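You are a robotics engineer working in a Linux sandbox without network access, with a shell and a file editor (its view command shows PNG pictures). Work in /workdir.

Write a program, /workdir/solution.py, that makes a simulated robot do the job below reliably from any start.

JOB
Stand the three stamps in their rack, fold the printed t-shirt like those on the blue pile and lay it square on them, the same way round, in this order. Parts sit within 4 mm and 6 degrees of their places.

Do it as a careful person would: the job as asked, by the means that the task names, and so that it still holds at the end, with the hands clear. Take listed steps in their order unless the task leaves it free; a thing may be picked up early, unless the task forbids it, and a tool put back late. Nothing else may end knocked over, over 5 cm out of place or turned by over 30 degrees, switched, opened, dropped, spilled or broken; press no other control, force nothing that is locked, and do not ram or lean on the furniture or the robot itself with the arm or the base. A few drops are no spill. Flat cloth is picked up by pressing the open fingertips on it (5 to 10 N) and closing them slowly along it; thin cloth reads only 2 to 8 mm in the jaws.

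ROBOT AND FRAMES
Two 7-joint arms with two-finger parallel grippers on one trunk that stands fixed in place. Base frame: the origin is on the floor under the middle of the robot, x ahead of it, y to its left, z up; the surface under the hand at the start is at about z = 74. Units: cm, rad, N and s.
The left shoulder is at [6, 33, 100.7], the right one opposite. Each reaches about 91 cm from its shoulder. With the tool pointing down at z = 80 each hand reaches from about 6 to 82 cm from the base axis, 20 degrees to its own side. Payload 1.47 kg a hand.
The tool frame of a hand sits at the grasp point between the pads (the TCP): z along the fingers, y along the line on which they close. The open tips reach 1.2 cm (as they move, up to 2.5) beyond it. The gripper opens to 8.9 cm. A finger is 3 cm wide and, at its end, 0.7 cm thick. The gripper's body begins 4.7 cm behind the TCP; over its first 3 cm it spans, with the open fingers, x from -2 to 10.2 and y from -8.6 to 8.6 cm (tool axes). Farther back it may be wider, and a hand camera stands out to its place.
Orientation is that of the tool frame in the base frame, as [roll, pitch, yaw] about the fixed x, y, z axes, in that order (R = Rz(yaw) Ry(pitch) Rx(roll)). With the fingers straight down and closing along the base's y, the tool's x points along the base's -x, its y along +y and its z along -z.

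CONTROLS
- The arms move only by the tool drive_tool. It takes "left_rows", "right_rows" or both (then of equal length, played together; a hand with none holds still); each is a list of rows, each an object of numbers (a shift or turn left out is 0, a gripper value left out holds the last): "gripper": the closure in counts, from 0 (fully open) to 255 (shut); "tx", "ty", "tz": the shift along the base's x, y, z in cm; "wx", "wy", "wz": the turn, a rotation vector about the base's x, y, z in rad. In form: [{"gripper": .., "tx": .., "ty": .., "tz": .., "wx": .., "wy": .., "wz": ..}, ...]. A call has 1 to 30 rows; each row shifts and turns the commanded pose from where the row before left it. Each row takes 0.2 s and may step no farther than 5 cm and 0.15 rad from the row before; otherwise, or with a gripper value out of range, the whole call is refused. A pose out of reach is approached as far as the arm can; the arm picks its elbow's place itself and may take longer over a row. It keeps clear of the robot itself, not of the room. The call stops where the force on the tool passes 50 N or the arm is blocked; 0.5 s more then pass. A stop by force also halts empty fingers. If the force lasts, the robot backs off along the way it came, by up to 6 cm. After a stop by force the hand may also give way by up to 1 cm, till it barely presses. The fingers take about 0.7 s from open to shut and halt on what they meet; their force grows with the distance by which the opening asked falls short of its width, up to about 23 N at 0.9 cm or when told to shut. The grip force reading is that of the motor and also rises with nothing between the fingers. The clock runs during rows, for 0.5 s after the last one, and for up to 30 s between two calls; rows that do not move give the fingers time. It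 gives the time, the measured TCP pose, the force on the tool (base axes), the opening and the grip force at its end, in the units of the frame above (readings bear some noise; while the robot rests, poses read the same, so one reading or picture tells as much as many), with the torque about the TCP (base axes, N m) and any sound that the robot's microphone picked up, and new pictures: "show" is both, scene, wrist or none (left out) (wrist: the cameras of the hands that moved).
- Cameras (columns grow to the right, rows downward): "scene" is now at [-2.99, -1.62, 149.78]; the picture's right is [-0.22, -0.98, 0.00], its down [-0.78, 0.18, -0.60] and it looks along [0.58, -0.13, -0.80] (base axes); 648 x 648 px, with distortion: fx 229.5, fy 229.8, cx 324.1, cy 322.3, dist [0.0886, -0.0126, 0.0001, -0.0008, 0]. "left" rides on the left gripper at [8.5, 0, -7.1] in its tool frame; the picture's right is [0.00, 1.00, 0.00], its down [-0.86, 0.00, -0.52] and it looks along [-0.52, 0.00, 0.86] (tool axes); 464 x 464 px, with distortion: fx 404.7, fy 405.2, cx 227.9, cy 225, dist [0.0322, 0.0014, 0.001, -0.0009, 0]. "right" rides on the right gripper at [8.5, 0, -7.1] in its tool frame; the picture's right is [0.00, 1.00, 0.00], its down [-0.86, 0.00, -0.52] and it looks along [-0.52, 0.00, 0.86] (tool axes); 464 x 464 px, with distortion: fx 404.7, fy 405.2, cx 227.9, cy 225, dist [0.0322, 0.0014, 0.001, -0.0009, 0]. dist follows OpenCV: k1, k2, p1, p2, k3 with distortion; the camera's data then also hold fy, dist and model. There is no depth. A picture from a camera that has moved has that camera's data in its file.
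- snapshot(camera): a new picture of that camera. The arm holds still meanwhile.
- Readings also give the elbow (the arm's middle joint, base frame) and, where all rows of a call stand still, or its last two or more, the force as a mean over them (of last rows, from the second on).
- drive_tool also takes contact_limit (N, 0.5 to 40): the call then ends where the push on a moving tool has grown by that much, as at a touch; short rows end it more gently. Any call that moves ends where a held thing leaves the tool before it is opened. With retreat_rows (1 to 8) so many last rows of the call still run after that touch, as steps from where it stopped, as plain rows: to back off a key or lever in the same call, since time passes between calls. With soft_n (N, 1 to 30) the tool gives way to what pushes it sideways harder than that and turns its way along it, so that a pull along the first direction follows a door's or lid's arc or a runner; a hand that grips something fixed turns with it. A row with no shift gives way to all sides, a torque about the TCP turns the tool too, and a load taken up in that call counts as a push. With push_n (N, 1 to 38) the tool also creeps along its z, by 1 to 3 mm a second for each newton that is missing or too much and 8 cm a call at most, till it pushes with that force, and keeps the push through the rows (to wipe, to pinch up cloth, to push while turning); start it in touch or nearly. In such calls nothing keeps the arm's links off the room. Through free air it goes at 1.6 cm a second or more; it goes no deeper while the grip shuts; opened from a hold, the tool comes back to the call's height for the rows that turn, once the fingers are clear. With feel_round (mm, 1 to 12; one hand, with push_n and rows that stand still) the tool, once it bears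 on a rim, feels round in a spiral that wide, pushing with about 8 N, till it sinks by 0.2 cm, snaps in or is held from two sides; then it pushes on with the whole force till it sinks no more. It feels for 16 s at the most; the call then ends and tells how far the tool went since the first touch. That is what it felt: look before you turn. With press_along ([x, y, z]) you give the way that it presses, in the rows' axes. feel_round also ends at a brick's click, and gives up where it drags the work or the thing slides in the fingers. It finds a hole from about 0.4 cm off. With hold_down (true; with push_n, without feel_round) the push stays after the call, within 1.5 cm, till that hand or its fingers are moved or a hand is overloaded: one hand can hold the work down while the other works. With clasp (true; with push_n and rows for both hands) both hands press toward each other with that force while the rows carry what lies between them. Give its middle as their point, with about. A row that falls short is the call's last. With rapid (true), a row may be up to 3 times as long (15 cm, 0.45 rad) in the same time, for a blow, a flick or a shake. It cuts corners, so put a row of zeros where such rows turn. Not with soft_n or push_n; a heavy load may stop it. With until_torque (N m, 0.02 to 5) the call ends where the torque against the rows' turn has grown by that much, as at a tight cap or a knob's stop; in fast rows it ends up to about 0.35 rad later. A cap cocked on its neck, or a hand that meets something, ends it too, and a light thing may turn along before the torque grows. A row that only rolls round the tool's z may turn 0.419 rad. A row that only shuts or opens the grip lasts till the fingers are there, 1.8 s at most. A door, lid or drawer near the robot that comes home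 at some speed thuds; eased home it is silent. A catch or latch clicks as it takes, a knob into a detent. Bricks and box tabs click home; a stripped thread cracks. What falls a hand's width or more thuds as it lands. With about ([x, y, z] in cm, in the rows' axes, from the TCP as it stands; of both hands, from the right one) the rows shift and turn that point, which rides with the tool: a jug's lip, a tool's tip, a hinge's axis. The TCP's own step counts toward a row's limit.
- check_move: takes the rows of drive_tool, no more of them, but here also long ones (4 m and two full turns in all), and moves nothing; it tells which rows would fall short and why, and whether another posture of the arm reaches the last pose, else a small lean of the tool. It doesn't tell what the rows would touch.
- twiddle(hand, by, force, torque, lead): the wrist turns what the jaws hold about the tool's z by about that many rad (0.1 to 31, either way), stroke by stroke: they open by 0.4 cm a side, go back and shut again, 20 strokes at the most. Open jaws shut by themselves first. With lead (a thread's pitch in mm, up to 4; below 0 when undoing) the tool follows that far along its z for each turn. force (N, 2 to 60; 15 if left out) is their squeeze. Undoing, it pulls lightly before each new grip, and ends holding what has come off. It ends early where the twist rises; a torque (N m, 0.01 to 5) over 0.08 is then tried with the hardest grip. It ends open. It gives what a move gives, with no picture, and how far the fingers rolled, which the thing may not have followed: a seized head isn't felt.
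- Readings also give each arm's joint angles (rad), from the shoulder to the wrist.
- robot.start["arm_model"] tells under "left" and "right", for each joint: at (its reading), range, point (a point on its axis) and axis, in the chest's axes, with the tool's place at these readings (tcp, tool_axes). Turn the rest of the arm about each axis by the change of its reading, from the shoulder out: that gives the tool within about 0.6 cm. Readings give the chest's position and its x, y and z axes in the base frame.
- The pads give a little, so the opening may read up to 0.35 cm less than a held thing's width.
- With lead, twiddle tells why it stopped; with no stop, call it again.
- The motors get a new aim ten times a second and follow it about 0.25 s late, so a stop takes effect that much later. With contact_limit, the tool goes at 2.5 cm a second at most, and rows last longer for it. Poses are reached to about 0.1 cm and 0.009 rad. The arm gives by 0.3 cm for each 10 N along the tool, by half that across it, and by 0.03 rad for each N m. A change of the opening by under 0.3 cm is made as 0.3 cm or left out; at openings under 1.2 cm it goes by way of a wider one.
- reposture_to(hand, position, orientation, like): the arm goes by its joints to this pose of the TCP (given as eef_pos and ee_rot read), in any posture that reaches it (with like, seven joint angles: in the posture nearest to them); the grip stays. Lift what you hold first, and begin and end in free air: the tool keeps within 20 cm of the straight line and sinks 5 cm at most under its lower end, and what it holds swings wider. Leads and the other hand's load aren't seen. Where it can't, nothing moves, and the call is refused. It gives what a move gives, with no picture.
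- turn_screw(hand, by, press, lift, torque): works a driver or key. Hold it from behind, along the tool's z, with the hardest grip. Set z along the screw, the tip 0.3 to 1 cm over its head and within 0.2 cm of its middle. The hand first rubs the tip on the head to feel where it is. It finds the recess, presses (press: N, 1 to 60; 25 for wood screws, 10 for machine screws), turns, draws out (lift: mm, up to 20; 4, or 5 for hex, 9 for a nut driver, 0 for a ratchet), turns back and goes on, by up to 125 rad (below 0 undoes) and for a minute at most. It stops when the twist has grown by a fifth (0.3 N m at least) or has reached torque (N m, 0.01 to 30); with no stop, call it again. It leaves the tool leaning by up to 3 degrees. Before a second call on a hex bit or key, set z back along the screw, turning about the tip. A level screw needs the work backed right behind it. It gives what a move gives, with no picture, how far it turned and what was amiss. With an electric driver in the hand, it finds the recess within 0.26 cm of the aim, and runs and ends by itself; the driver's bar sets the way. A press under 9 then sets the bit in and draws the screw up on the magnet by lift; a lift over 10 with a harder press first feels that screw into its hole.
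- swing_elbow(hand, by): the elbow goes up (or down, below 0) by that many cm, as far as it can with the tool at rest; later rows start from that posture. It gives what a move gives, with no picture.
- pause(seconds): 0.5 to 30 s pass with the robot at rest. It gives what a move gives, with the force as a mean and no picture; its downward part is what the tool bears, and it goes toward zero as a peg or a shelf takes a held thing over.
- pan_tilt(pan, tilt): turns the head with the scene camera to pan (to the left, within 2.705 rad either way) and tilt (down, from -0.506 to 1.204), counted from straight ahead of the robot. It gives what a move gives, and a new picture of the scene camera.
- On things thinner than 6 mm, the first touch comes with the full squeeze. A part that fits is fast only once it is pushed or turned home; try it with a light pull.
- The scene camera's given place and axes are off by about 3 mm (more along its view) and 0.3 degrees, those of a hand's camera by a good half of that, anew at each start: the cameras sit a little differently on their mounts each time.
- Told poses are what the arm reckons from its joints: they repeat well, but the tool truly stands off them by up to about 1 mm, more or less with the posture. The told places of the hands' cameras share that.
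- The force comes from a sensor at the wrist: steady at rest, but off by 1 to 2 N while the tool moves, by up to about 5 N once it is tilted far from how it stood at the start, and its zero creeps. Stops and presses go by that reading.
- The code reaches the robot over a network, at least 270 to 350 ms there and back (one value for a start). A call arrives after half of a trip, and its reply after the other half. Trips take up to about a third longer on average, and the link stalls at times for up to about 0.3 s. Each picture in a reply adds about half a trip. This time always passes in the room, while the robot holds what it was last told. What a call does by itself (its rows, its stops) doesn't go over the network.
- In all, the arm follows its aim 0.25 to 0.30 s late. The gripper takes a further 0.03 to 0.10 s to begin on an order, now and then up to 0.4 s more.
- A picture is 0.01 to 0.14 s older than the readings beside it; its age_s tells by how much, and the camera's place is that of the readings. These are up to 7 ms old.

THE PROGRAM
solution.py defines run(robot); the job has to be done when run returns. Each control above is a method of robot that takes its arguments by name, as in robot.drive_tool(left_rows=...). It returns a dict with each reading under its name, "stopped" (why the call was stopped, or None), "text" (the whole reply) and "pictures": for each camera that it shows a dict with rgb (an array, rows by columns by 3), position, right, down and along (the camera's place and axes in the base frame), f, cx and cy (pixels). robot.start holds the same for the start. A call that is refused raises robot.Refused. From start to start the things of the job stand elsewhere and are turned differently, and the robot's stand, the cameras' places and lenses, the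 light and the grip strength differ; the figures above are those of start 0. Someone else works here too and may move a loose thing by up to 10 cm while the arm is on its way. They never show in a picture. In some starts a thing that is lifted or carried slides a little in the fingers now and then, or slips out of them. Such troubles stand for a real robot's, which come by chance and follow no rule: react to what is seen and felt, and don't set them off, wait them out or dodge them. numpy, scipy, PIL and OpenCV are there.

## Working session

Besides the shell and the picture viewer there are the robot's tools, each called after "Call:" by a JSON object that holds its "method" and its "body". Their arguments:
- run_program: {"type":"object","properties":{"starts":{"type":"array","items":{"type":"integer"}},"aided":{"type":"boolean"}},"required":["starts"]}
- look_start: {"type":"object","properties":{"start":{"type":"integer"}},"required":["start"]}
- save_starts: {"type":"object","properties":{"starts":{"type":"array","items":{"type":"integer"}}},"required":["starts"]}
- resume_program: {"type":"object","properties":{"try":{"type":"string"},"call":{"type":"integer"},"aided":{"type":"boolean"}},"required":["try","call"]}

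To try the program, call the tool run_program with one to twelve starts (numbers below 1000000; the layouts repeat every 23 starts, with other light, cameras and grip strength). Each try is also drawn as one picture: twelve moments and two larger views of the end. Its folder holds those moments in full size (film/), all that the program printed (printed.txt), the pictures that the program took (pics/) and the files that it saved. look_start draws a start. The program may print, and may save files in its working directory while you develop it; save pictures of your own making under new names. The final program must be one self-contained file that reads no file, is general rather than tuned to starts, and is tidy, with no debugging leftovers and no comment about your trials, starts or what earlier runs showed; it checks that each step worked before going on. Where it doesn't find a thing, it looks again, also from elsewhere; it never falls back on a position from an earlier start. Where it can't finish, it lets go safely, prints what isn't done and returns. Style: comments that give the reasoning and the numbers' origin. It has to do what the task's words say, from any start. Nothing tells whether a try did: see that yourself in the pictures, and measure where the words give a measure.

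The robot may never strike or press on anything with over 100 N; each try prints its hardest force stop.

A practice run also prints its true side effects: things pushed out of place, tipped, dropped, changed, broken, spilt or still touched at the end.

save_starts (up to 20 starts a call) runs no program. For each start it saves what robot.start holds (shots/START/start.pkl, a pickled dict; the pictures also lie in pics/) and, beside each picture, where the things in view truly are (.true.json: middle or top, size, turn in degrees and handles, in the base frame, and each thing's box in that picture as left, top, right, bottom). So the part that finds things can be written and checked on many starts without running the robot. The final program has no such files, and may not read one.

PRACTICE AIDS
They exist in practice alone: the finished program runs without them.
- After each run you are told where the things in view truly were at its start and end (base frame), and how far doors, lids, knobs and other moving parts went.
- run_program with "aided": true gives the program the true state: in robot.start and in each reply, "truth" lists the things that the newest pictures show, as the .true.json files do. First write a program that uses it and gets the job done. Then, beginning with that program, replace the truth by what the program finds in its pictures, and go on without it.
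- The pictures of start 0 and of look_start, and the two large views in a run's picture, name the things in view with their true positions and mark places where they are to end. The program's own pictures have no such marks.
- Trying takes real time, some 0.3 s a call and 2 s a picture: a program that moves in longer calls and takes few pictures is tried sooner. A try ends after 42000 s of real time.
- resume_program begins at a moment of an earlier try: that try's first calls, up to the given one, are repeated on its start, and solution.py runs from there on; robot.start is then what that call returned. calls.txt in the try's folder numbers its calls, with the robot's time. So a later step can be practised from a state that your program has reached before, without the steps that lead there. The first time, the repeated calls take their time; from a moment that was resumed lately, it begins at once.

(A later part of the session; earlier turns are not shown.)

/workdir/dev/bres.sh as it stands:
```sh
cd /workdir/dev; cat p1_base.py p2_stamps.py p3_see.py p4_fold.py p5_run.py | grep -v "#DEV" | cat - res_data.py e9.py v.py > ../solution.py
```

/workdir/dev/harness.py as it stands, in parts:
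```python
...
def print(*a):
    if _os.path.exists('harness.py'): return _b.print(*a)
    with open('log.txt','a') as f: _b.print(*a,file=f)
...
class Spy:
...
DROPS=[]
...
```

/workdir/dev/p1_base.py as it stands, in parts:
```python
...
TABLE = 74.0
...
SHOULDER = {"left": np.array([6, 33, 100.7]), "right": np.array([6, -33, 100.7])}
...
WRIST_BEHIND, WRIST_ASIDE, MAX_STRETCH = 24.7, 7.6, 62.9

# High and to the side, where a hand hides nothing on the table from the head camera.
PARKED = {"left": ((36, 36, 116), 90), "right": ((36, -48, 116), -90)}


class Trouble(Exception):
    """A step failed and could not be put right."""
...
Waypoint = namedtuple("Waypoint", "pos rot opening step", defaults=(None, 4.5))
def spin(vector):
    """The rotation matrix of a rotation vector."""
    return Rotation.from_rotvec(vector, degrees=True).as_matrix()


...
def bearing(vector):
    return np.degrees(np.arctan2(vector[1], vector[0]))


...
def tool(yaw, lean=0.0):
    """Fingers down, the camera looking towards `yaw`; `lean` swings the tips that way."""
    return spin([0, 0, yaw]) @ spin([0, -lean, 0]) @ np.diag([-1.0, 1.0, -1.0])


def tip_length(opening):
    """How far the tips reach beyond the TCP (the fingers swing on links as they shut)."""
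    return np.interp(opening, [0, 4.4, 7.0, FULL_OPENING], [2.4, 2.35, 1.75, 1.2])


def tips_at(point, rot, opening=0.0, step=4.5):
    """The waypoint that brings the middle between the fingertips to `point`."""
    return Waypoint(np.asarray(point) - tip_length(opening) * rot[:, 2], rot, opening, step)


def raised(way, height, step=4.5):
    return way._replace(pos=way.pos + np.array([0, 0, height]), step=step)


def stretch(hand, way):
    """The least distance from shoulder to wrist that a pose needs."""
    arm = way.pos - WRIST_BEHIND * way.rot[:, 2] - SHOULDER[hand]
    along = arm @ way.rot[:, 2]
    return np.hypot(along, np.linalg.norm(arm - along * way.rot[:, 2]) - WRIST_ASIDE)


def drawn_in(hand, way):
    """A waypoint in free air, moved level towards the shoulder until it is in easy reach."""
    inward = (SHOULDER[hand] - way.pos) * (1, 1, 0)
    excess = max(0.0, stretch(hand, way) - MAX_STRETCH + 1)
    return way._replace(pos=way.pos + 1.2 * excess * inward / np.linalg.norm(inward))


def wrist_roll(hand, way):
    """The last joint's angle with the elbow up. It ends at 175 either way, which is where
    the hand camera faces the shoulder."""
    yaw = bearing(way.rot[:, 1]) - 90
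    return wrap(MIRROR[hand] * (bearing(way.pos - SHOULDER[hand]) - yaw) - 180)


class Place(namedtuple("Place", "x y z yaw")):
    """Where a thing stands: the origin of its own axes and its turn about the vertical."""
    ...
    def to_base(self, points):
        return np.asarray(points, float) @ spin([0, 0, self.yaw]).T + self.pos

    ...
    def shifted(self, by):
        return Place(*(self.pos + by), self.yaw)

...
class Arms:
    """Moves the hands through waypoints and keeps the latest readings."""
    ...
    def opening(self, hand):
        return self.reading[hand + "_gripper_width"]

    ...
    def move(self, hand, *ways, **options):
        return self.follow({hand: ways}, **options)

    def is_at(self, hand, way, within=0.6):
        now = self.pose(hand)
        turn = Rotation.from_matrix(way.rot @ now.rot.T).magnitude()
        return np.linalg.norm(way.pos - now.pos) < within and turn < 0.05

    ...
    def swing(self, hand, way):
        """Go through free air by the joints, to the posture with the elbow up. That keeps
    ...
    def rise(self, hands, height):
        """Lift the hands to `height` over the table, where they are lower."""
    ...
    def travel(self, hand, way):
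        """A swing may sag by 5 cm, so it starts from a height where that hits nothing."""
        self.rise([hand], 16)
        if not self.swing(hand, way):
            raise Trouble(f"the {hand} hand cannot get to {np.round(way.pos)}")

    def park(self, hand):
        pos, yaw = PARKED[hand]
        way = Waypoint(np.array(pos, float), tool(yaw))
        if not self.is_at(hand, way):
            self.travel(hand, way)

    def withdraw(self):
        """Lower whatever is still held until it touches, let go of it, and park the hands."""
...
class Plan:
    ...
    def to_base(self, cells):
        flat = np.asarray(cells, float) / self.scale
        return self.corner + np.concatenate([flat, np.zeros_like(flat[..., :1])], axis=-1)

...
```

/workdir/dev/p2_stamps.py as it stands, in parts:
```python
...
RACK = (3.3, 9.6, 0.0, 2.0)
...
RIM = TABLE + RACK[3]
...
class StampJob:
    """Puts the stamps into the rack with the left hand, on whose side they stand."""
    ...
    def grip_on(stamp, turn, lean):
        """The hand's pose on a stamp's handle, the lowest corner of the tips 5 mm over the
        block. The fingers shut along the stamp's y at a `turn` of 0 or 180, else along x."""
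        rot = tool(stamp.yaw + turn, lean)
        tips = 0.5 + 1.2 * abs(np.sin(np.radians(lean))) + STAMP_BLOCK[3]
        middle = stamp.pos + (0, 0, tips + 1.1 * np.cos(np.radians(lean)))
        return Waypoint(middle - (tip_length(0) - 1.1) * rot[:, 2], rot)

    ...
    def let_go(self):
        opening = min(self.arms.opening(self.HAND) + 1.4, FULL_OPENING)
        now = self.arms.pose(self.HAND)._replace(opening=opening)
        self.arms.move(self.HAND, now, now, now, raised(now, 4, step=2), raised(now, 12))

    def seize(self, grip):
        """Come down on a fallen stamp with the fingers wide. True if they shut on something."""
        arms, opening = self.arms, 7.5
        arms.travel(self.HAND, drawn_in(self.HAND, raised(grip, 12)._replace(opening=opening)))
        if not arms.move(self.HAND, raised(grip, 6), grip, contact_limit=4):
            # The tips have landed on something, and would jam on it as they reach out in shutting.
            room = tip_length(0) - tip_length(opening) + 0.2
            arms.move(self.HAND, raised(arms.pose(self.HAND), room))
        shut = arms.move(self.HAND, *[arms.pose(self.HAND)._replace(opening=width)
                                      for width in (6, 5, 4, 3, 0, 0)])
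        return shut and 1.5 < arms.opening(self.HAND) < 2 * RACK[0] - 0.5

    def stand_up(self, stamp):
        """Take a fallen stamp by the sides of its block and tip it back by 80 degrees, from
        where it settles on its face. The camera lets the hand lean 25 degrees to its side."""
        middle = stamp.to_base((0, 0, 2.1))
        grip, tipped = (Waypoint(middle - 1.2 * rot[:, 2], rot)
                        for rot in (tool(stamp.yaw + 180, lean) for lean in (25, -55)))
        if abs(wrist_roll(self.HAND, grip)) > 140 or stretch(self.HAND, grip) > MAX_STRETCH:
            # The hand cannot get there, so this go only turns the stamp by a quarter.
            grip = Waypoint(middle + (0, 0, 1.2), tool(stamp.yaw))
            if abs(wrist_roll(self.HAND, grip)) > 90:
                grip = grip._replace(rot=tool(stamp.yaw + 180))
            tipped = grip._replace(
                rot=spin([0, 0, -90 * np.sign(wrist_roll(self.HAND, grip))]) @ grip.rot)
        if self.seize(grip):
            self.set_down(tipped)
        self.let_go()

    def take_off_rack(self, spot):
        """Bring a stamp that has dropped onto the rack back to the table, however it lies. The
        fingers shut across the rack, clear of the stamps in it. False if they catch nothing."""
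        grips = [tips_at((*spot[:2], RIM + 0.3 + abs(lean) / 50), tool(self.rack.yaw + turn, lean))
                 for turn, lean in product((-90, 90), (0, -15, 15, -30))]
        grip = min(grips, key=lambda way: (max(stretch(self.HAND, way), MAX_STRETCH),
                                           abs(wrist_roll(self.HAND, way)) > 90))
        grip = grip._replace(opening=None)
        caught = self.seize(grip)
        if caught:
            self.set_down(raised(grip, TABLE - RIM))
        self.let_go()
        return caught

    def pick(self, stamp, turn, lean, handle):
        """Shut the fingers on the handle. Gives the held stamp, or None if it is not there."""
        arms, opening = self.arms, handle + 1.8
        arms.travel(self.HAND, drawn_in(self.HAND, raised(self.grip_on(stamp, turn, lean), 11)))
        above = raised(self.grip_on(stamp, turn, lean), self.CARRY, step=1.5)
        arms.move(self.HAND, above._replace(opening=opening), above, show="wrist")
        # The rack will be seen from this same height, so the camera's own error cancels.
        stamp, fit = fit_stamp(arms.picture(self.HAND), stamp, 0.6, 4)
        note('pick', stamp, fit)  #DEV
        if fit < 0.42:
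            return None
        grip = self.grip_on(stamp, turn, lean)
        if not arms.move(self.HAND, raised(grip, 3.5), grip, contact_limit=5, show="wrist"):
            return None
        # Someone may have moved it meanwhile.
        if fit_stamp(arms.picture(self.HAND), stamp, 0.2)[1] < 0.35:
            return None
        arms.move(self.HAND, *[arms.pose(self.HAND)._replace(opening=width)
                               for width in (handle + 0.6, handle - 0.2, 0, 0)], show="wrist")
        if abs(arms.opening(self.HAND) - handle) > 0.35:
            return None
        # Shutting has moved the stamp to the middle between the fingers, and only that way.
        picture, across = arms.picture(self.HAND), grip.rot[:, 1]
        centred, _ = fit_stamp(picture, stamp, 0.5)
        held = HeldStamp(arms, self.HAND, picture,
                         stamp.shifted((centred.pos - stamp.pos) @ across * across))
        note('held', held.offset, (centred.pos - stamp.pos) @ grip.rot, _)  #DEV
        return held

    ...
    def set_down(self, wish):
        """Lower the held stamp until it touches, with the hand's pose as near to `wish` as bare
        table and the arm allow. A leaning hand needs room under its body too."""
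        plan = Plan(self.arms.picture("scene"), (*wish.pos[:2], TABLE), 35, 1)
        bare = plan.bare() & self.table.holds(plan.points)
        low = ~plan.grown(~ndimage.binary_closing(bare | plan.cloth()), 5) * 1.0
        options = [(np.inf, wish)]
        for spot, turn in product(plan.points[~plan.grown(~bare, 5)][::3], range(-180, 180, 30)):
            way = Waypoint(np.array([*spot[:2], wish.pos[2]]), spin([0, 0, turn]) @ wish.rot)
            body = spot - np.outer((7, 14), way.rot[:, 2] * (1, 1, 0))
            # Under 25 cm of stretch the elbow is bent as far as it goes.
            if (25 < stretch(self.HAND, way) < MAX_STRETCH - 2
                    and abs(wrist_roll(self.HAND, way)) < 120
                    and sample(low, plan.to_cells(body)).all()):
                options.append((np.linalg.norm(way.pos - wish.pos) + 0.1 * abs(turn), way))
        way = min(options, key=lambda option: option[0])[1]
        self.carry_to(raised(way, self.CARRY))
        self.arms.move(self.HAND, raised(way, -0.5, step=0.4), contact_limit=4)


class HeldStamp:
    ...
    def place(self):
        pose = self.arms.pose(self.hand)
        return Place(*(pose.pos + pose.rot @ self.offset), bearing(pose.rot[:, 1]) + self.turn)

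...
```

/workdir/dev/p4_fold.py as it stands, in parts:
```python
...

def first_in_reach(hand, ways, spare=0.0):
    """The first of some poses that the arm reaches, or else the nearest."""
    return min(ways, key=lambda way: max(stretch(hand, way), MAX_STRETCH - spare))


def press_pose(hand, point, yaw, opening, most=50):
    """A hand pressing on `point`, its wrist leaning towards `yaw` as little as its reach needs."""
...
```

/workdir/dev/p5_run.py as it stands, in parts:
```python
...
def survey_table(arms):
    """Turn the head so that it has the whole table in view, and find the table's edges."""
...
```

```bash
cd /workdir/dev; cp p1_base.py p1_v041.py; cp p2_stamps.py p2_v041.py; python - <<'E'
def sub(path, old, new):
    s=open(path).read(); assert s.count(old)==1,(path,old); open(path,'w').write(s.replace(old,new))
sub('p1_base.py','''        """A swing may sag by 5 cm, so it starts from a height where that hits nothing."""
        self.rise([hand], 16)
        if not self.swing(hand, way):
            raise Trouble(f"the {hand} hand cannot get to {np.round(way.pos)}")

    def park(self, hand):
        pos, yaw = PARKED[hand]
        way = Waypoint(np.array(pos, float), tool(yaw))
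        if not self.is_at(hand, way):
            self.travel(hand, way)
''','''        """A swing may sag by 5 cm, so it starts from a height where that hits nothing. From a
        twisted posture there may be no direct one; the hand then goes by its parking place."""
        self.rise([hand], 16)
        if self.swing(hand, way):
            return
        self.rise([hand], 25)
        self.swing(hand, parked(hand))
        if not self.swing(hand, way):
            raise Trouble(f"the {hand} hand cannot get to {np.round(way.pos)}")

    def park(self, hand):
        if not self.is_at(hand, parked(hand)):
            self.travel(hand, parked(hand))
''')
sub('p1_base.py','''
# High and to the side, where a hand hides nothing on the table from the head camera.
PARKED = {"left": ((36, 36, 116), 90), "right": ((36, -48, 116), -90)}
''','')
sub('p1_base.py','''def tip_length(opening):''','''def parked(hand):
    """High and to the side, where a hand hides nothing on the table from the head camera."""
    y, yaw = {"left": (36, 90), "right": (-48, -90)}[hand]
    return Waypoint(np.array([36.0, y, 116.0]), tool(yaw))


def tip_length(opening):''')
sub('p2_stamps.py','''        fingers shut across the rack, clear of the stamps in it. False if they catch nothing."""
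        grips = [tips_at((*spot[:2], RIM + 0.3 + abs(lean) / 50), tool(self.rack.yaw + turn, lean))
''','''        fingers shut across the rack, clear of the stamps in it. False if they catch nothing."""
        # Tips that slip over the edge of a block would wedge on its top. From 2 cm over the rim
        # they take a standing stamp by its handle, and a lying one by half of its block.
        grips = [tips_at((*spot[:2], RIM + 2 + abs(lean) / 50), tool(self.rack.yaw + turn, lean))
''')
sub('p2_stamps.py','''        self.arms.move(self.HAND, raised(way, -0.5, step=0.4), contact_limit=4)
''','''        if self.arms.opening(self.HAND) > 1:  # else it has slipped out on the way
            self.arms.move(self.HAND, raised(way, -0.5, step=0.28), contact_limit=4)
''')
E
grep -n PARKED *.py | grep -v "_v0\|solution_" | head
cat > e11.py <<'E'

# stamps only, with the fingers opened over the rack
def run(robot):
    import random
    rnd=random.Random(int(robot.start['left_eef_pos'][0]*1000)+SEED)
    for i in range(3):
        far=rnd.choice([0.15,0.5,1.2,1.8]); t=rnd.choice([0,8,25])
        DROPS.append((3,[rnd.uniform(-t,t),rnd.uniform(-t,t),rnd.uniform(-t,t)],np.array([rnd.uniform(-far,far),rnd.uniform(-far,far),0])))
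        DROPS.append(None)
    arms=Arms(Spy(robot))
    try:
        job=StampJob(arms,survey_table(arms))
        for name in ('take_off_rack','stand_up','transfer'):
            def wrapit(name=name,f=getattr(job,name)):
                def g(*a):
                    print('>>',name); r=f(*a); print('<<',name,r); return r
                return g
            setattr(job,name,wrapit())
        job.run(); print('STAMPS OK')
    except Exception:
        import traceback; print(traceback.format_exc())
    arms.withdraw()
SEED=0
E
cat p1_base.py p2_stamps.py p3_see.py p4_fold.py p5_run.py harness.py e11.py > ../solution.py; python -m py_compile ../solution.py
```

```text
(no output)
```

Call:
{"method": "run_program", "body": {"starts": [0,1,2,3,4,5,6,7,8,9,10,125], "aided": true}}

```text
start 0: the program ran to its end; ended at 465 s after 211 calls; force stops 0; side effects: none; picture: runs/052_start0/film.png
truly, at the start (base frame, cm): stamp rack middle [57.5, 13.5, 75.0], turned 180.0 degrees; carved stamp middle [41.9, 6.9, 76.3], turned 143.0 degrees; carved stamp middle [48.8, 26.9, 76.3], turned -168.0 degrees; carved stamp middle [47.8, 16.4, 76.3], turned 112.0 degrees; printed t-shirt middle [60.1, -20.0, 74.2], its own corners (two of the hem, then the upper outer ends) [[37.0, -3.3, 74.2], [37.0, -36.6, 74.2], [71.6, -45.2, 74.3], [71.6, 5.2, 74.3]], the middle of its top edge [80.4, -20.0, 74.2], 100% lying open
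truly, at the end (base frame, cm): stamp rack middle [57.1, 13.9, 75.0], turned -180.0 degrees; carved stamp middle [72.8, -1.1, 76.1], turned -124.0 degrees; carved stamp middle [57.2, 13.8, 77.3], turned 180.0 degrees; carved stamp middle [57.2, 7.6, 77.3], turned -179.0 degrees; printed t-shirt middle [60.1, -20.0, 74.2], its own corners (two of the hem, then the upper outer ends) [[37.0, -3.3, 74.2], [37.0, -36.6, 74.2], [71.6, -45.2, 74.3], [71.6, 5.2, 74.2]], the middle of its top edge [80.4, -20.0, 74.2], 100% lying open; folded blue t-shirt middle [54.7, -59.0, 77.1], turned -92.0 degrees

start 1: the program ran to its end; ended at 261 s after 102 calls; force stops 0; side effects: none; picture: runs/052_start1/film.png
truly, at the start (base frame, cm): stamp rack middle [43.0, 39.3, 75.0], turned 146.0 degrees; carved stamp middle [45.3, 7.9, 76.3], turned -146.0 degrees; carved stamp middle [48.5, 17.3, 76.3], turned -104.0 degrees; carved stamp middle [62.3, 16.2, 76.3], turned -65.0 degrees; printed t-shirt middle [55.1, -15.0, 74.2], its own corners (two of the hem, then the upper outer ends) [[32.0, 1.7, 74.2], [32.0, -31.6, 74.2], [66.6, -40.2, 74.3], [66.6, 10.2, 74.3]], the middle of its top edge [75.4, -15.0, 74.2], 100% lying open
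truly, at the end (base frame, cm): stamp rack middle [42.6, 39.4, 75.0], turned 145.0 degrees; carved stamp middle [42.7, 39.4, 77.3], turned 146.0 degrees; carved stamp middle [46.2, 44.5, 77.3], turned -35.0 degrees; carved stamp middle [39.1, 34.3, 77.3], turned 146.0 degrees; printed t-shirt middle [55.1, -15.0, 74.2], its own corners (two of the hem, then the upper outer ends) [[32.0, 1.7, 74.2], [32.0, -31.6, 74.2], [66.6, -40.2, 74.3], [66.6, 10.2, 74.3]], the middle of its top edge [75.4, -15.0, 74.2], 100% lying open; folded blue t-shirt middle [52.0, -52.9, 77.1], turned -94.0 degrees; folded blue t-shirt middle [53.0, -54.1, 75.0], turned -96.0 degrees

start 2: the program ran to its end; ended at 366 s after 135 calls; force stops 0; side effects: none; picture: runs/052_start2/film.png
truly, at the start (base frame, cm): stamp rack middle [73.5, 23.8, 75.0], turned -161.0 degrees; carved stamp middle [58.0, 36.3, 76.3], turned -142.0 degrees; carved stamp middle [43.6, 17.3, 76.3], turned -40.0 degrees; carved stamp middle [63.2, 20.9, 76.3], turned 4.0 degrees; printed t-shirt middle [65.1, -15.0, 74.2], its own corners (two of the hem, then the upper outer ends) [[42.0, 1.7, 74.2], [42.0, -31.6, 74.2], [76.6, -40.2, 74.3], [76.6, 10.2, 74.3]], the middle of its top edge [85.4, -15.0, 74.2], 100% lying open; folded blue t-shirt middle [56.2, -48.6, 77.1], turned -95.0 degrees
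truly, at the end (base frame, cm): stamp rack middle [73.1, 23.9, 75.0], turned -160.0 degrees; carved stamp middle [71.1, 29.7, 77.3], turned -161.0 degrees; carved stamp middle [73.2, 23.8, 77.3], turned 20.0 degrees; carved stamp middle [75.3, 18.0, 77.3], turned 21.0 degrees; printed t-shirt middle [65.1, -15.0, 74.2], its own corners (two of the hem, then the upper outer ends) [[42.0, 1.7, 74.2], [42.0, -31.6, 74.2], [76.6, -40.2, 74.3], [76.6, 10.2, 74.3]], the middle of its top edge [85.4, -15.0, 74.2], 100% lying open; folded blue t-shirt middle [56.2, -48.6, 77.1], turned -95.0 degrees

start 3: the program ran to its end; ended at 477 s after 213 calls; force stops 0; side effects: none; picture: runs/052_start3/film.png
truly, at the start (base frame, cm): stamp rack middle [66.5, 21.9, 75.0], turned -172.0 degrees; carved stamp middle [53.7, 10.3, 76.3], turned 59.0 degrees; carved stamp middle [51.5, 27.2, 76.3], turned 165.0 degrees; carved stamp middle [43.0, 14.1, 76.3], turned -87.0 degrees; printed t-shirt middle [65.1, -15.0, 74.2], its own corners (two of the hem, then the upper outer ends) [[42.0, 1.7, 74.2], [42.0, -31.6, 74.2], [76.6, -40.2, 74.3], [76.6, 10.2, 74.3]], the middle of its top edge [85.4, -15.0, 74.2], 100% lying open
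truly, at the end (base frame, cm): stamp rack middle [66.1, 22.2, 75.0], turned -173.0 degrees; carved stamp middle [78.7, 20.6, 75.9], turned -136.0 degrees; carved stamp middle [67.0, 16.0, 77.3], turned -172.0 degrees; carved stamp middle [66.2, 22.2, 77.3], turned 7.0 degrees; printed t-shirt middle [65.1, -15.0, 74.2], its own corners (two of the hem, then the upper outer ends) [[42.0, 1.7, 74.2], [42.0, -31.6, 74.2], [76.6, -40.2, 74.3], [76.6, 10.2, 74.3]], the middle of its top edge [85.4, -15.0, 74.2], 100% lying open

start 4: the program ran to its end; ended at 334 s after 125 calls; force stops 0; side effects: none; picture: runs/052_start4/film.png
truly, at the start (base frame, cm): stamp rack middle [65.5, 29.1, 75.0], turned -174.0 degrees; carved stamp middle [44.8, 11.5, 76.3], turned 112.0 degrees; carved stamp middle [55.7, -0.6, 76.3], turned -89.0 degrees; carved stamp middle [48.2, 4.2, 76.3], turned -172.0 degrees; printed t-shirt middle [65.1, -25.0, 74.2], its own corners (two of the hem, then the upper outer ends) [[42.0, -8.3, 74.2], [42.0, -41.6, 74.2], [76.6, -50.2, 74.3], [76.6, 0.2, 74.3]], the middle of its top edge [85.4, -25.0, 74.2], 100% lying open
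truly, at the end (base frame, cm): stamp rack middle [65.2, 29.8, 75.0], turned -175.0 degrees; carved stamp middle [65.7, 23.5, 77.3], turned -175.0 degrees; carved stamp middle [64.7, 35.9, 77.3], turned 5.0 degrees; carved stamp middle [65.2, 29.7, 77.3], turned -175.0 degrees; printed t-shirt middle [65.1, -25.0, 74.2], its own corners (two of the hem, then the upper outer ends) [[42.0, -8.3, 74.2], [42.0, -41.6, 74.2], [76.6, -50.2, 74.3], [76.6, 0.2, 74.3]], the middle of its top edge [85.4, -25.0, 74.2], 100% lying open

start 5: the program ran to its end; ended at 392 s after 145 calls; force stops 0; side effects: none; picture: runs/052_start5/film.png
truly, at the start (base frame, cm): stamp rack middle [73.0, 28.8, 75.0], turned 97.0 degrees; carved stamp middle [49.8, 31.0, 76.3], turned -42.0 degrees; carved stamp middle [47.8, 14.5, 76.3], turned -64.0 degrees; carved stamp middle [58.1, 35.7, 76.3], turned -4.0 degrees; printed t-shirt middle [65.1, -10.0, 74.2], its own corners (two of the hem, then the upper outer ends) [[42.0, 6.7, 74.2], [42.0, -26.6, 74.2], [76.6, -35.2, 74.3], [76.6, 15.2, 74.3]], the middle of its top edge [85.4, -10.0, 74.2], 100% lying open
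truly, at the end (base frame, cm): stamp rack middle [72.8, 29.0, 75.0], turned 97.0 degrees; carved stamp middle [72.9, 28.9, 77.3], turned -83.0 degrees; carved stamp middle [66.7, 28.2, 77.3], turned -83.0 degrees; carved stamp middle [79.1, 29.7, 77.3], turned -83.0 degrees; printed t-shirt middle [65.1, -10.0, 74.2], its own corners (two of the hem, then the upper outer ends) [[42.0, 6.7, 74.2], [42.0, -26.6, 74.2], [76.6, -35.2, 74.3], [76.6, 15.2, 74.3]], the middle of its top edge [85.4, -10.0, 74.2], 100% lying open; folded blue t-shirt middle [56.0, -43.9, 77.1], turned -99.0 degrees

start 6: the program ran to its end; ended at 470 s after 195 calls; force stops 0; side effects: none; picture: runs/052_start6/film.png
truly, at the start (base frame, cm): stamp rack middle [71.0, 27.4, 75.0], turned -111.0 degrees; carved stamp middle [70.2, 15.3, 76.3], turned 98.0 degrees; carved stamp middle [57.0, 2.0, 76.3], turned -91.0 degrees; carved stamp middle [51.9, 19.0, 76.3], turned -20.0 degrees; printed t-shirt middle [65.1, -20.0, 74.2], its own corners (two of the hem, then the upper outer ends) [[42.0, -3.3, 74.2], [42.0, -36.6, 74.2], [76.6, -45.2, 74.3], [76.6, 5.2, 74.3]], the middle of its top edge [85.4, -20.0, 74.2], 100% lying open
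truly, at the end (base frame, cm): stamp rack middle [70.8, 27.3, 75.0], turned -111.0 degrees; carved stamp middle [76.7, 25.1, 77.3], turned 69.0 degrees; carved stamp middle [84.3, 23.3, 75.9], turned -94.0 degrees; carved stamp middle [70.8, 27.3, 77.3], turned 69.0 degrees; printed t-shirt middle [65.1, -20.0, 74.2], its own corners (two of the hem, then the upper outer ends) [[42.0, -3.3, 74.2], [42.0, -36.6, 74.2], [76.6, -45.2, 74.3], [76.6, 5.2, 74.3]], the middle of its top edge [85.4, -20.0, 74.2], 100% lying open

start 7: the program ran to its end; ended at 366 s after 140 calls; force stops 0; side effects: none; picture: runs/052_start7/film.png
truly, at the start (base frame, cm): stamp rack middle [54.9, 11.7, 75.0], turned -85.0 degrees; carved stamp middle [38.0, 11.6, 76.3], turned -103.0 degrees; carved stamp middle [40.2, -4.3, 76.3], turned 2.0 degrees; carved stamp middle [51.1, -10.3, 76.3], turned -4.0 degrees; printed t-shirt middle [60.1, -30.0, 74.2], its own corners (two of the hem, then the upper outer ends) [[37.0, -13.3, 74.2], [37.0, -46.6, 74.2], [71.6, -55.2, 74.3], [71.6, -4.8, 74.3]], the middle of its top edge [80.4, -30.0, 74.2], 100% lying open
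truly, at the end (base frame, cm): stamp rack middle [54.6, 12.1, 75.0], turned -85.0 degrees; carved stamp middle [60.8, 12.6, 77.3], turned -85.0 degrees; carved stamp middle [48.5, 11.5, 77.3], turned 95.0 degrees; carved stamp middle [54.7, 12.1, 77.3], turned 95.0 degrees; printed t-shirt middle [60.1, -30.0, 74.2], its own corners (two of the hem, then the upper outer ends) [[37.0, -13.3, 74.2], [37.0, -46.6, 74.2], [71.6, -55.2, 74.3], [71.6, -4.8, 74.3]], the middle of its top edge [80.4, -30.0, 74.2], 100% lying open

start 8: the program ran to its end; ended at 304 s after 124 calls; force stops 0; side effects: none; picture: runs/052_start8/film.png
truly, at the start (base frame, cm): stamp rack middle [45.6, 27.4, 75.0], turned -86.0 degrees; carved stamp middle [43.1, 6.3, 76.3], turned 58.0 degrees; carved stamp middle [40.4, 15.7, 76.3], turned -69.0 degrees; carved stamp middle [60.0, 15.8, 76.3], turned 151.0 degrees; printed t-shirt middle [55.1, -20.0, 74.2], its own corners (two of the hem, then the upper outer ends) [[32.0, -3.3, 74.2], [32.0, -36.6, 74.2], [66.6, -45.2, 74.3], [66.6, 5.2, 74.3]], the middle of its top edge [75.4, -20.0, 74.2], 100% lying open
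truly, at the end (base frame, cm): stamp rack middle [44.9, 28.0, 75.0], turned -85.0 degrees; carved stamp middle [51.1, 28.5, 77.3], turned 95.0 degrees; carved stamp middle [45.0, 27.9, 77.3], turned -85.0 degrees; carved stamp middle [38.8, 27.4, 77.3], turned 96.0 degrees; printed t-shirt middle [55.1, -20.0, 74.2], its own corners (two of the hem, then the upper outer ends) [[32.0, -3.3, 74.2], [32.0, -36.6, 74.2], [66.6, -45.2, 74.3], [66.6, 5.2, 74.3]], the middle of its top edge [75.4, -20.0, 74.2], 100% lying open; folded blue t-shirt middle [46.9, -54.8, 77.1], turned -91.0 degrees; folded blue t-shirt middle [47.9, -55.7, 75.0], turned -93.0 degrees

start 9: the program ran to its end; ended at 583 s after 216 calls; force stops 0; side effects: none; picture: runs/052_start9/film.png
truly, at the start (base frame, cm): stamp rack middle [62.5, 24.0, 75.0], turned 95.0 degrees; carved stamp middle [47.7, 0.7, 76.3], turned -170.0 degrees; carved stamp middle [70.3, 9.9, 76.3], turned -106.0 degrees; carved stamp middle [46.3, 25.6, 76.3], turned -16.0 degrees; printed t-shirt middle [65.1, -20.0, 74.2], its own corners (two of the hem, then the upper outer ends) [[42.0, -3.3, 74.2], [42.0, -36.6, 74.2], [76.6, -45.2, 74.3], [76.6, 5.2, 74.3]], the middle of its top edge [85.4, -20.0, 74.2], 100% lying open
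truly, at the end (base frame, cm): stamp rack middle [62.2, 24.5, 75.0], turned 95.0 degrees; carved stamp middle [56.1, 24.0, 77.3], turned 95.0 degrees; carved stamp middle [62.3, 24.5, 77.3], turned 95.0 degrees; carved stamp middle [68.4, 24.9, 77.3], turned -85.0 degrees; printed t-shirt middle [65.1, -20.0, 74.2], its own corners (two of the hem, then the upper outer ends) [[42.0, -3.3, 74.2], [42.0, -36.6, 74.2], [76.6, -45.2, 74.3], [76.6, 5.2, 74.3]], the middle of its top edge [85.4, -20.0, 74.2], 100% lying open; folded blue t-shirt middle [54.4, -56.4, 77.1], turned -77.0 degrees

start 10: the program ran to its end; ended at 355 s after 140 calls; force stops 0; side effects: none; picture: runs/052_start10/film.png
truly, at the start (base frame, cm): stamp rack middle [59.4, 32.5, 75.0], turned 93.0 degrees; carved stamp middle [55.1, 8.2, 76.3], turned -180.0 degrees; carved stamp middle [63.7, 22.2, 76.3], turned -40.0 degrees; carved stamp middle [44.8, 16.0, 76.3], turned -17.0 degrees; printed t-shirt middle [60.1, -15.0, 74.2], its own corners (two of the hem, then the upper outer ends) [[37.0, 1.7, 74.2], [37.0, -31.6, 74.2], [71.6, -40.2, 74.3], [71.6, 10.2, 74.3]], the middle of its top edge [80.4, -15.0, 74.2], 100% lying open
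truly, at the end (base frame, cm): stamp rack middle [59.1, 33.3, 75.0], turned 91.0 degrees; carved stamp middle [59.2, 33.3, 77.3], turned -89.0 degrees; carved stamp middle [53.0, 33.2, 77.3], turned 91.0 degrees; carved stamp middle [65.4, 33.3, 77.3], turned -90.0 degrees; printed t-shirt middle [60.1, -15.0, 74.2], its own corners (two of the hem, then the upper outer ends) [[37.0, 1.7, 74.2], [37.0, -31.6, 74.2], [71.6, -40.2, 74.3], [71.6, 10.2, 74.3]], the middle of its top edge [80.4, -15.0, 74.2], 100% lying open; folded blue t-shirt middle [50.3, -52.8, 77.1], turned -85.0 degrees; folded blue t-shirt middle [51.6, -53.3, 75.0], turned -88.0 degrees

start 125: the program ran to its end; ended at 332 s after 138 calls; force stops 0; side effects: none; picture: runs/052_start125/film.png
truly, at the start (base frame, cm): stamp rack middle [59.4, 32.5, 75.0], turned 93.0 degrees; carved stamp middle [55.1, 8.2, 76.3], turned -180.0 degrees; carved stamp middle [63.7, 22.2, 76.3], turned -40.0 degrees; carved stamp middle [44.8, 16.0, 76.3], turned -17.0 degrees; printed t-shirt middle [60.1, -15.0, 74.2], its own corners (two of the hem, then the upper outer ends) [[37.0, 1.7, 74.2], [37.0, -31.6, 74.2], [71.6, -40.2, 74.3], [71.6, 10.2, 74.3]], the middle of its top edge [80.4, -15.0, 74.2], 100% lying open
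truly, at the end (base frame, cm): stamp rack middle [58.7, 32.8, 75.0], turned 93.0 degrees; carved stamp middle [58.7, 32.8, 77.3], turned -86.0 degrees; carved stamp middle [52.5, 32.4, 77.3], turned 93.0 degrees; carved stamp middle [64.9, 33.1, 77.3], turned 93.0 degrees; printed t-shirt middle [60.1, -15.0, 74.2], its own corners (two of the hem, then the upper outer ends) [[37.0, 1.7, 74.2], [37.0, -31.6, 74.2], [71.6, -40.2, 74.3], [71.6, 10.2, 74.3]], the middle of its top edge [80.4, -15.0, 74.2], 100% lying open; folded blue t-shirt middle [50.3, -52.8, 77.1], turned -85.0 degrees; folded blue t-shirt middle [51.6, -53.3, 75.0], turned -88.0 degrees
```

```bash
cd /workdir; cp dev/solution_v041.py solution.py; for s in 0 1 2 3 4 5 6 7 8 9 10 125; do echo -n "$s: "; grep -E "^(<<|DROPPED|STAMPS|.*Trouble:)" runs/052_start$s/log.txt | sed 's/<< //; s/ None//; s/transfer/T/; s/stand_up/SU/; s/take_off_rack/OFF/; s/DROPPED/drop/' | tr '\n' ' '; echo; done; for s in 0 3 6; do echo == $s; awk '/>> stand_up/{n++} n>=4&&n<6' runs/052_start$s/log.txt | grep -E "fallen|drive|>>|REF" | sed 's/ e\[.*\]\( \|$\)/ /' | cut -c1-170 | head -22; done
```

```text
0: drop T T drop T OFF True T SU SU SU SU SU SU SU SU SU <run_path>.Trouble: only 2 of the stamps are in the rack 
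1: drop T T drop T T drop T OFF True T STAMPS OK 
2: drop T OFF True T T drop T OFF True T drop T OFF True T STAMPS OK 
3: drop T T drop T T SU SU SU SU SU SU SU SU SU SU <run_path>.Trouble: only 2 of the stamps are in the rack 
4: drop T OFF True T drop T OFF True T drop T OFF True T STAMPS OK 
5: drop T OFF True T drop T OFF True T drop T T T T STAMPS OK 
6: drop T OFF False T drop T OFF True T drop T OFF True T SU SU SU SU SU SU <run_path>.Trouble: only 2 of the stamps are in the rack 
7: drop T OFF True T drop T OFF True SU T drop T OFF True T STAMPS OK 
8: drop T T drop T OFF True T SU drop T OFF False T STAMPS OK 
9: drop T OFF True T SU drop T OFF False SU T drop T OFF True OFF False SU SU T SU T STAMPS OK 
10: drop T T T drop T OFF True T SU drop T OFF True T STAMPS OK 
125: drop T T drop T OFF True T SU SU drop T T STAMPS OK 
== 0
>> stand_up
@127 [293|236] drive l:[65.95, 3.31, 89.3] F[-0.3, 0.3, -0.2] w7.56 
@128 [297|239] drive l:[70.38, 1.13, 85.29] F[-0.3, 0.2, -0.1] w7.56 left hand out of reach, approached as far as the arm can: row 3 (row 3: the arm is stretched; short b
@129 [300|241] drive l:[70.38, 1.13, 85.29] F[-0.1, 0.2, 0.0] w0.0 
@130 [302|242] drive l:[70.3, 1.16, 86.44] F[-0.3, 0.3, -0.3] w1.4 left hand out of reach, approached as far as the arm can: row 4 (row 4: the arm is stretched; short by 
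@131 [304|243] drive l:[70.33, 1.15, 86.5] F[-0.4, 0.3, -0.1] w8.89 
@132 [306|244] drive l:[70.11, 1.29, 87.55] F[-0.5, 0.3, 0.2] w8.89 left hand out of reach, approached as far as the arm can: row 1 (row 1: the arm is stretched; short by
   # fallen [72.96, -0.21, 74.0, 320.0] 0.39
>> stand_up
@142 [325|260] drive l:[65.9, 3.27, 89.28] F[-0.2, 0.4, -0.2] w7.49 
@143 [328|262] drive l:[70.32, 1.11, 85.56] F[-0.3, 0.4, 0.1] w7.49 left hand out of reach, approached as far as the arm can: row 2 (row 2: the arm is stretched; short by
@144 [331|264] drive l:[70.31, 1.1, 85.57] F[-0.3, 0.4, -0.1] w0.0 
@145 [333|265] drive l:[70.19, 1.23, 86.51] F[-0.4, 0.5, -0.2] w1.4 left hand out of reach, approached as far as the arm can: row 4 (row 4: the arm is stretched; short by
@146 [335|267] drive l:[70.19, 1.23, 86.54] F[-0.3, 0.4, -0.1] w8.89 
@147 [336|267] drive l:[70.0, 1.26, 87.67] F[-0.4, 0.4, -0.1] w8.89 left hand out of reach, approached as far as the arm can: row 1 (row 1: the arm is stretched; short by
   # fallen [72.96, -0.21, 74.0, 320.0] 0.4
== 3
>> stand_up
@115 [265|207] drive l:[72.08, 21.63, 89.28] F[-0.1, 0.0, -0.2] w7.48 
@116 [268|209] drive l:[76.86, 20.83, 85.07] F[0.1, 0.2, 0.4] w7.48 left hand out of reach, approached as far as the arm can: row 3 (row 3: the arm is stretched; short by
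@117 [271|212] drive l:[76.84, 20.83, 85.02] F[0.1, 0.2, 0.3] w0.0 
@118 [273|213] drive l:[76.7, 20.85, 85.99] F[0.2, -0.2, -0.1] w1.41 left hand out of reach, approached as far as the arm can: row 4 (row 4: the arm is stretched; short b
@119 [275|215] drive l:[76.7, 20.85, 86.04] F[0.0, -0.5, 0.0] w8.88 
@120 [276|215] drive l:[76.6, 20.88, 86.93] F[0.6, -0.2, 0.3] w8.88 left hand out of reach, approached as far as the arm can: row 1 (row 1: the arm is stretched; short by
   # fallen [78.88, 20.62, 74.0, 45.0] 0.44
>> stand_up
@130 [297|232] drive l:[72.06, 21.73, 89.27] F[-0.2, -0.1, 0.2] w7.48 
@131 [301|235] drive l:[76.87, 20.96, 85.03] F[0.4, -0.4, 0.4] w7.48 left hand out of reach, approached as far as the arm can: row 3 (row 3: the arm is stretched; short b
@132 [304|237] drive l:[76.86, 20.97, 85.01] F[0.4, -0.1, 0.1] w0.0 
@133 [306|239] drive l:[76.59, 21.01, 86.91] F[0.0, -0.4, 0.3] w1.41 left hand out of reach, approached as far as the arm can: row 5 (row 5: the arm is stretched; short b
@134 [308|240] drive l:[76.59, 21.01, 86.89] F[0.0, -0.1, 0.3] w8.84 
@135 [309|240] drive l:[76.52, 21.03, 87.93] F[0.7, -0.3, 0.6] w8.84 left hand out of reach, approached as far as the arm can: row 1 (row 1: the arm is stretched; short b
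   # fallen [78.75, 20.5, 74.0, 45.0] 0.46
== 6
>> stand_up
@161 [395|310] drive l:[71.69, 24.79, 89.3] F[-0.1, -0.5, 0.3] w7.48 
@162 [398|312] drive l:[77.04, 24.02, 86.72] F[-0.1, -0.5, 0.1] w7.48 left hand out of reach, approached as far as the arm can: row 2 (row 2: the arm is stretched; short 
@163 [401|313] drive l:[77.04, 24.02, 86.65] F[-0.2, -0.4, 0.2] w0.0 
@164 [404|315] drive l:[76.78, 24.04, 88.65] F[-0.3, -0.5, 0.2] w1.41 left hand out of reach, approached as far as the arm can: row 5 (row 5: the arm is stretched; short 
@165 [405|316] drive l:[76.78, 24.05, 88.6] F[-0.2, -0.2, 0.4] w8.84 
@166 [407|316] drive l:[72.93, 24.53, 89.97] F[-0.2, -0.1, 0.1] w8.84 
   # fallen [84.12, 23.17, 74.0, 210.0] 0.43
>> stand_up
@174 [424|329] drive l:[71.69, 24.72, 89.28] F[-0.1, -0.3, 0.3] w7.44 
@175 [427|331] drive l:[77.04, 24.08, 86.7] F[-0.4, -0.1, 0.5] w7.44 left hand out of reach, approached as far as the arm can: row 2 (row 2: the arm is stretched; short b
@176 [429|332] drive l:[77.03, 24.08, 86.67] F[-0.2, -0.4, 0.2] w0.0 
@177 [431|333] drive l:[76.9, 24.08, 87.53] F[-0.2, -0.4, -0.1] w1.41 left hand out of reach, approached as far as the arm can: row 4 (row 4: the arm is stretched; short 
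@178 [433|334] drive l:[76.96, 24.08, 87.62] F[-0.1, -0.3, 0.2] w8.89 
@179 [434|335] drive l:[76.7, 24.14, 88.73] F[-0.2, -0.3, 0.1] w8.89 left hand out of reach, approached as far as the arm can: row 1 (row 1: the arm is stretched; short b
   # fallen [84.25, 23.17, 74.0, 210.0] 0.43
```

```bash
cd /workdir/dev; python - <<'E'
def sub(path, old, new):
    s=open(path).read(); assert s.count(old)==1,(path,old); open(path,'w').write(s.replace(old,new))
fr='''def first_in_reach(hand, ways, spare=0.0):
    """The first of some poses that the arm reaches, or else the nearest."""
    return min(ways, key=lambda way: max(stretch(hand, way), MAX_STRETCH - spare))


'''
sub('p4_fold.py',fr,'')
sub('p1_base.py','def drawn_in(hand, way):',fr+'def drawn_in(hand, way):')
s=open('p2_stamps.py').read()
a=s.index('    def stand_up(self, stamp):'); b=s.index('    def pick(self')
s=s[:a]+'''    def easiest_grip(self, place, turns):
        """The grip at one of `turns` that the arm reaches with the least lean."""
        grips = [self.grip_on(place, turn, lean)
                 for lean, turn in product((0, -15, 15, -30, 25, -45), turns)]
        return first_in_reach(self.HAND, [grip for grip in grips
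                                          if abs(wrist_roll(self.HAND, grip)) < 120], spare=1)

    def stand_up(self, stamp):
        """Take a fallen stamp by the sides of its block and tip it back by 80 degrees, from
        where it settles on its face. The camera lets the hand lean 25 degrees to its side."""
        middle = stamp.to_base((0, 0, 2.1))
        grip, tipped = (Waypoint(middle - 1.2 * rot[:, 2], rot)
                        for rot in (tool(stamp.yaw + 180, lean) for lean in (25, -55)))
        if abs(wrist_roll(self.HAND, grip)) < 140 and stretch(self.HAND, grip) < MAX_STRETCH:
            self.rehandle(grip, tipped)
        else:
            self.lay_ready(stamp)

    def lay_ready(self, stamp):
        """Lay a fallen stamp where it can be stood up: across the arm's line, and 58 cm from
        the shoulder at most, which leaves the wrist 11 cm for leaning."""
        # 1.2 cm lower than on a standing stamp, the tips are 9 mm over the table.
        grip = self.easiest_grip(stamp.shifted((0, 0, -1.2)), (0, 180, 90, 270))
        outward = (stamp.pos - SHOULDER[self.HAND]) * (1, 1, 0)
        nearer = grip.pos + min(0, 58 / np.linalg.norm(outward) - 1) * outward
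        wishes = [Waypoint(nearer, spin([0, 0, bearing(outward) + side - stamp.yaw]) @ grip.rot)
                  for side in (-90, 90)]
        self.rehandle(grip, min(wishes, key=lambda way: abs(
            wrist_roll(self.HAND, way) - wrist_roll(self.HAND, grip) / 2)))

    def take_off_rack(self, spot):
        """Bring a stamp that has dropped onto the rack back to the table, however it lies. The
        fingers shut across the rack, clear of the stamps in it. False if they catch nothing."""
        # Tips that slip over the edge of a block would wedge on its top. Set as for a stamp on
        # the rim, they take any standing one by its handle, and a lying one by half its block.
        grip = self.easiest_grip(Place(*spot[:2], RIM, self.rack.yaw), (-90, 90))
        return self.rehandle(grip, raised(grip, TABLE - RIM))

'''+s[b:]
open('p2_stamps.py','w').write(s)
sub('p2_stamps.py','''    def seize(self, grip):
        """Come down on a fallen stamp with the fingers wide. True if they shut on something."""
''','''    def rehandle(self, grip, wish):
        """Come down on a fallen stamp with the fingers wide, and set it down with the hand's
        pose near to `wish`. False if they shut on nothing."""
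''')
sub('p2_stamps.py','''        return shut and 1.5 < arms.opening(self.HAND) < 2 * RACK[0] - 0.5
''','''        caught = shut and 1.5 < arms.opening(self.HAND) < 2 * RACK[0] - 0.5
        if caught:
            self.set_down(wish)
        self.let_go()
        return caught
''')
E
cat p1_base.py p2_stamps.py p3_see.py p4_fold.py p5_run.py harness.py e11.py > ../solution.py; python -m py_compile ../solution.py
cat > dropsum.sh <<'E'
for d in /workdir/runs/$1_start*; do echo -n "${d##*start}: "; grep -E "^(<<|DROPPED|STAMPS|.*Trouble:|.*Error)" $d/log.txt | sed 's/<< //; s/ None//; s/transfer/T/; s/stand_up/SU/; s/take_off_rack/OFF/; s/DROPPED/drop/; s/lay_ready/(lay)/' | tr '\n' ' '; echo " short:$(grep -c 'out of reach' $d/log.txt) ref:$(grep -c REFUSED $d/log.txt)"; done
E
sed -i "s/for name in ('take_off_rack','stand_up','transfer'):/for name in ('take_off_rack','stand_up','transfer','lay_ready'):/" e11.py ../solution.py
```

```text
(no output)
```

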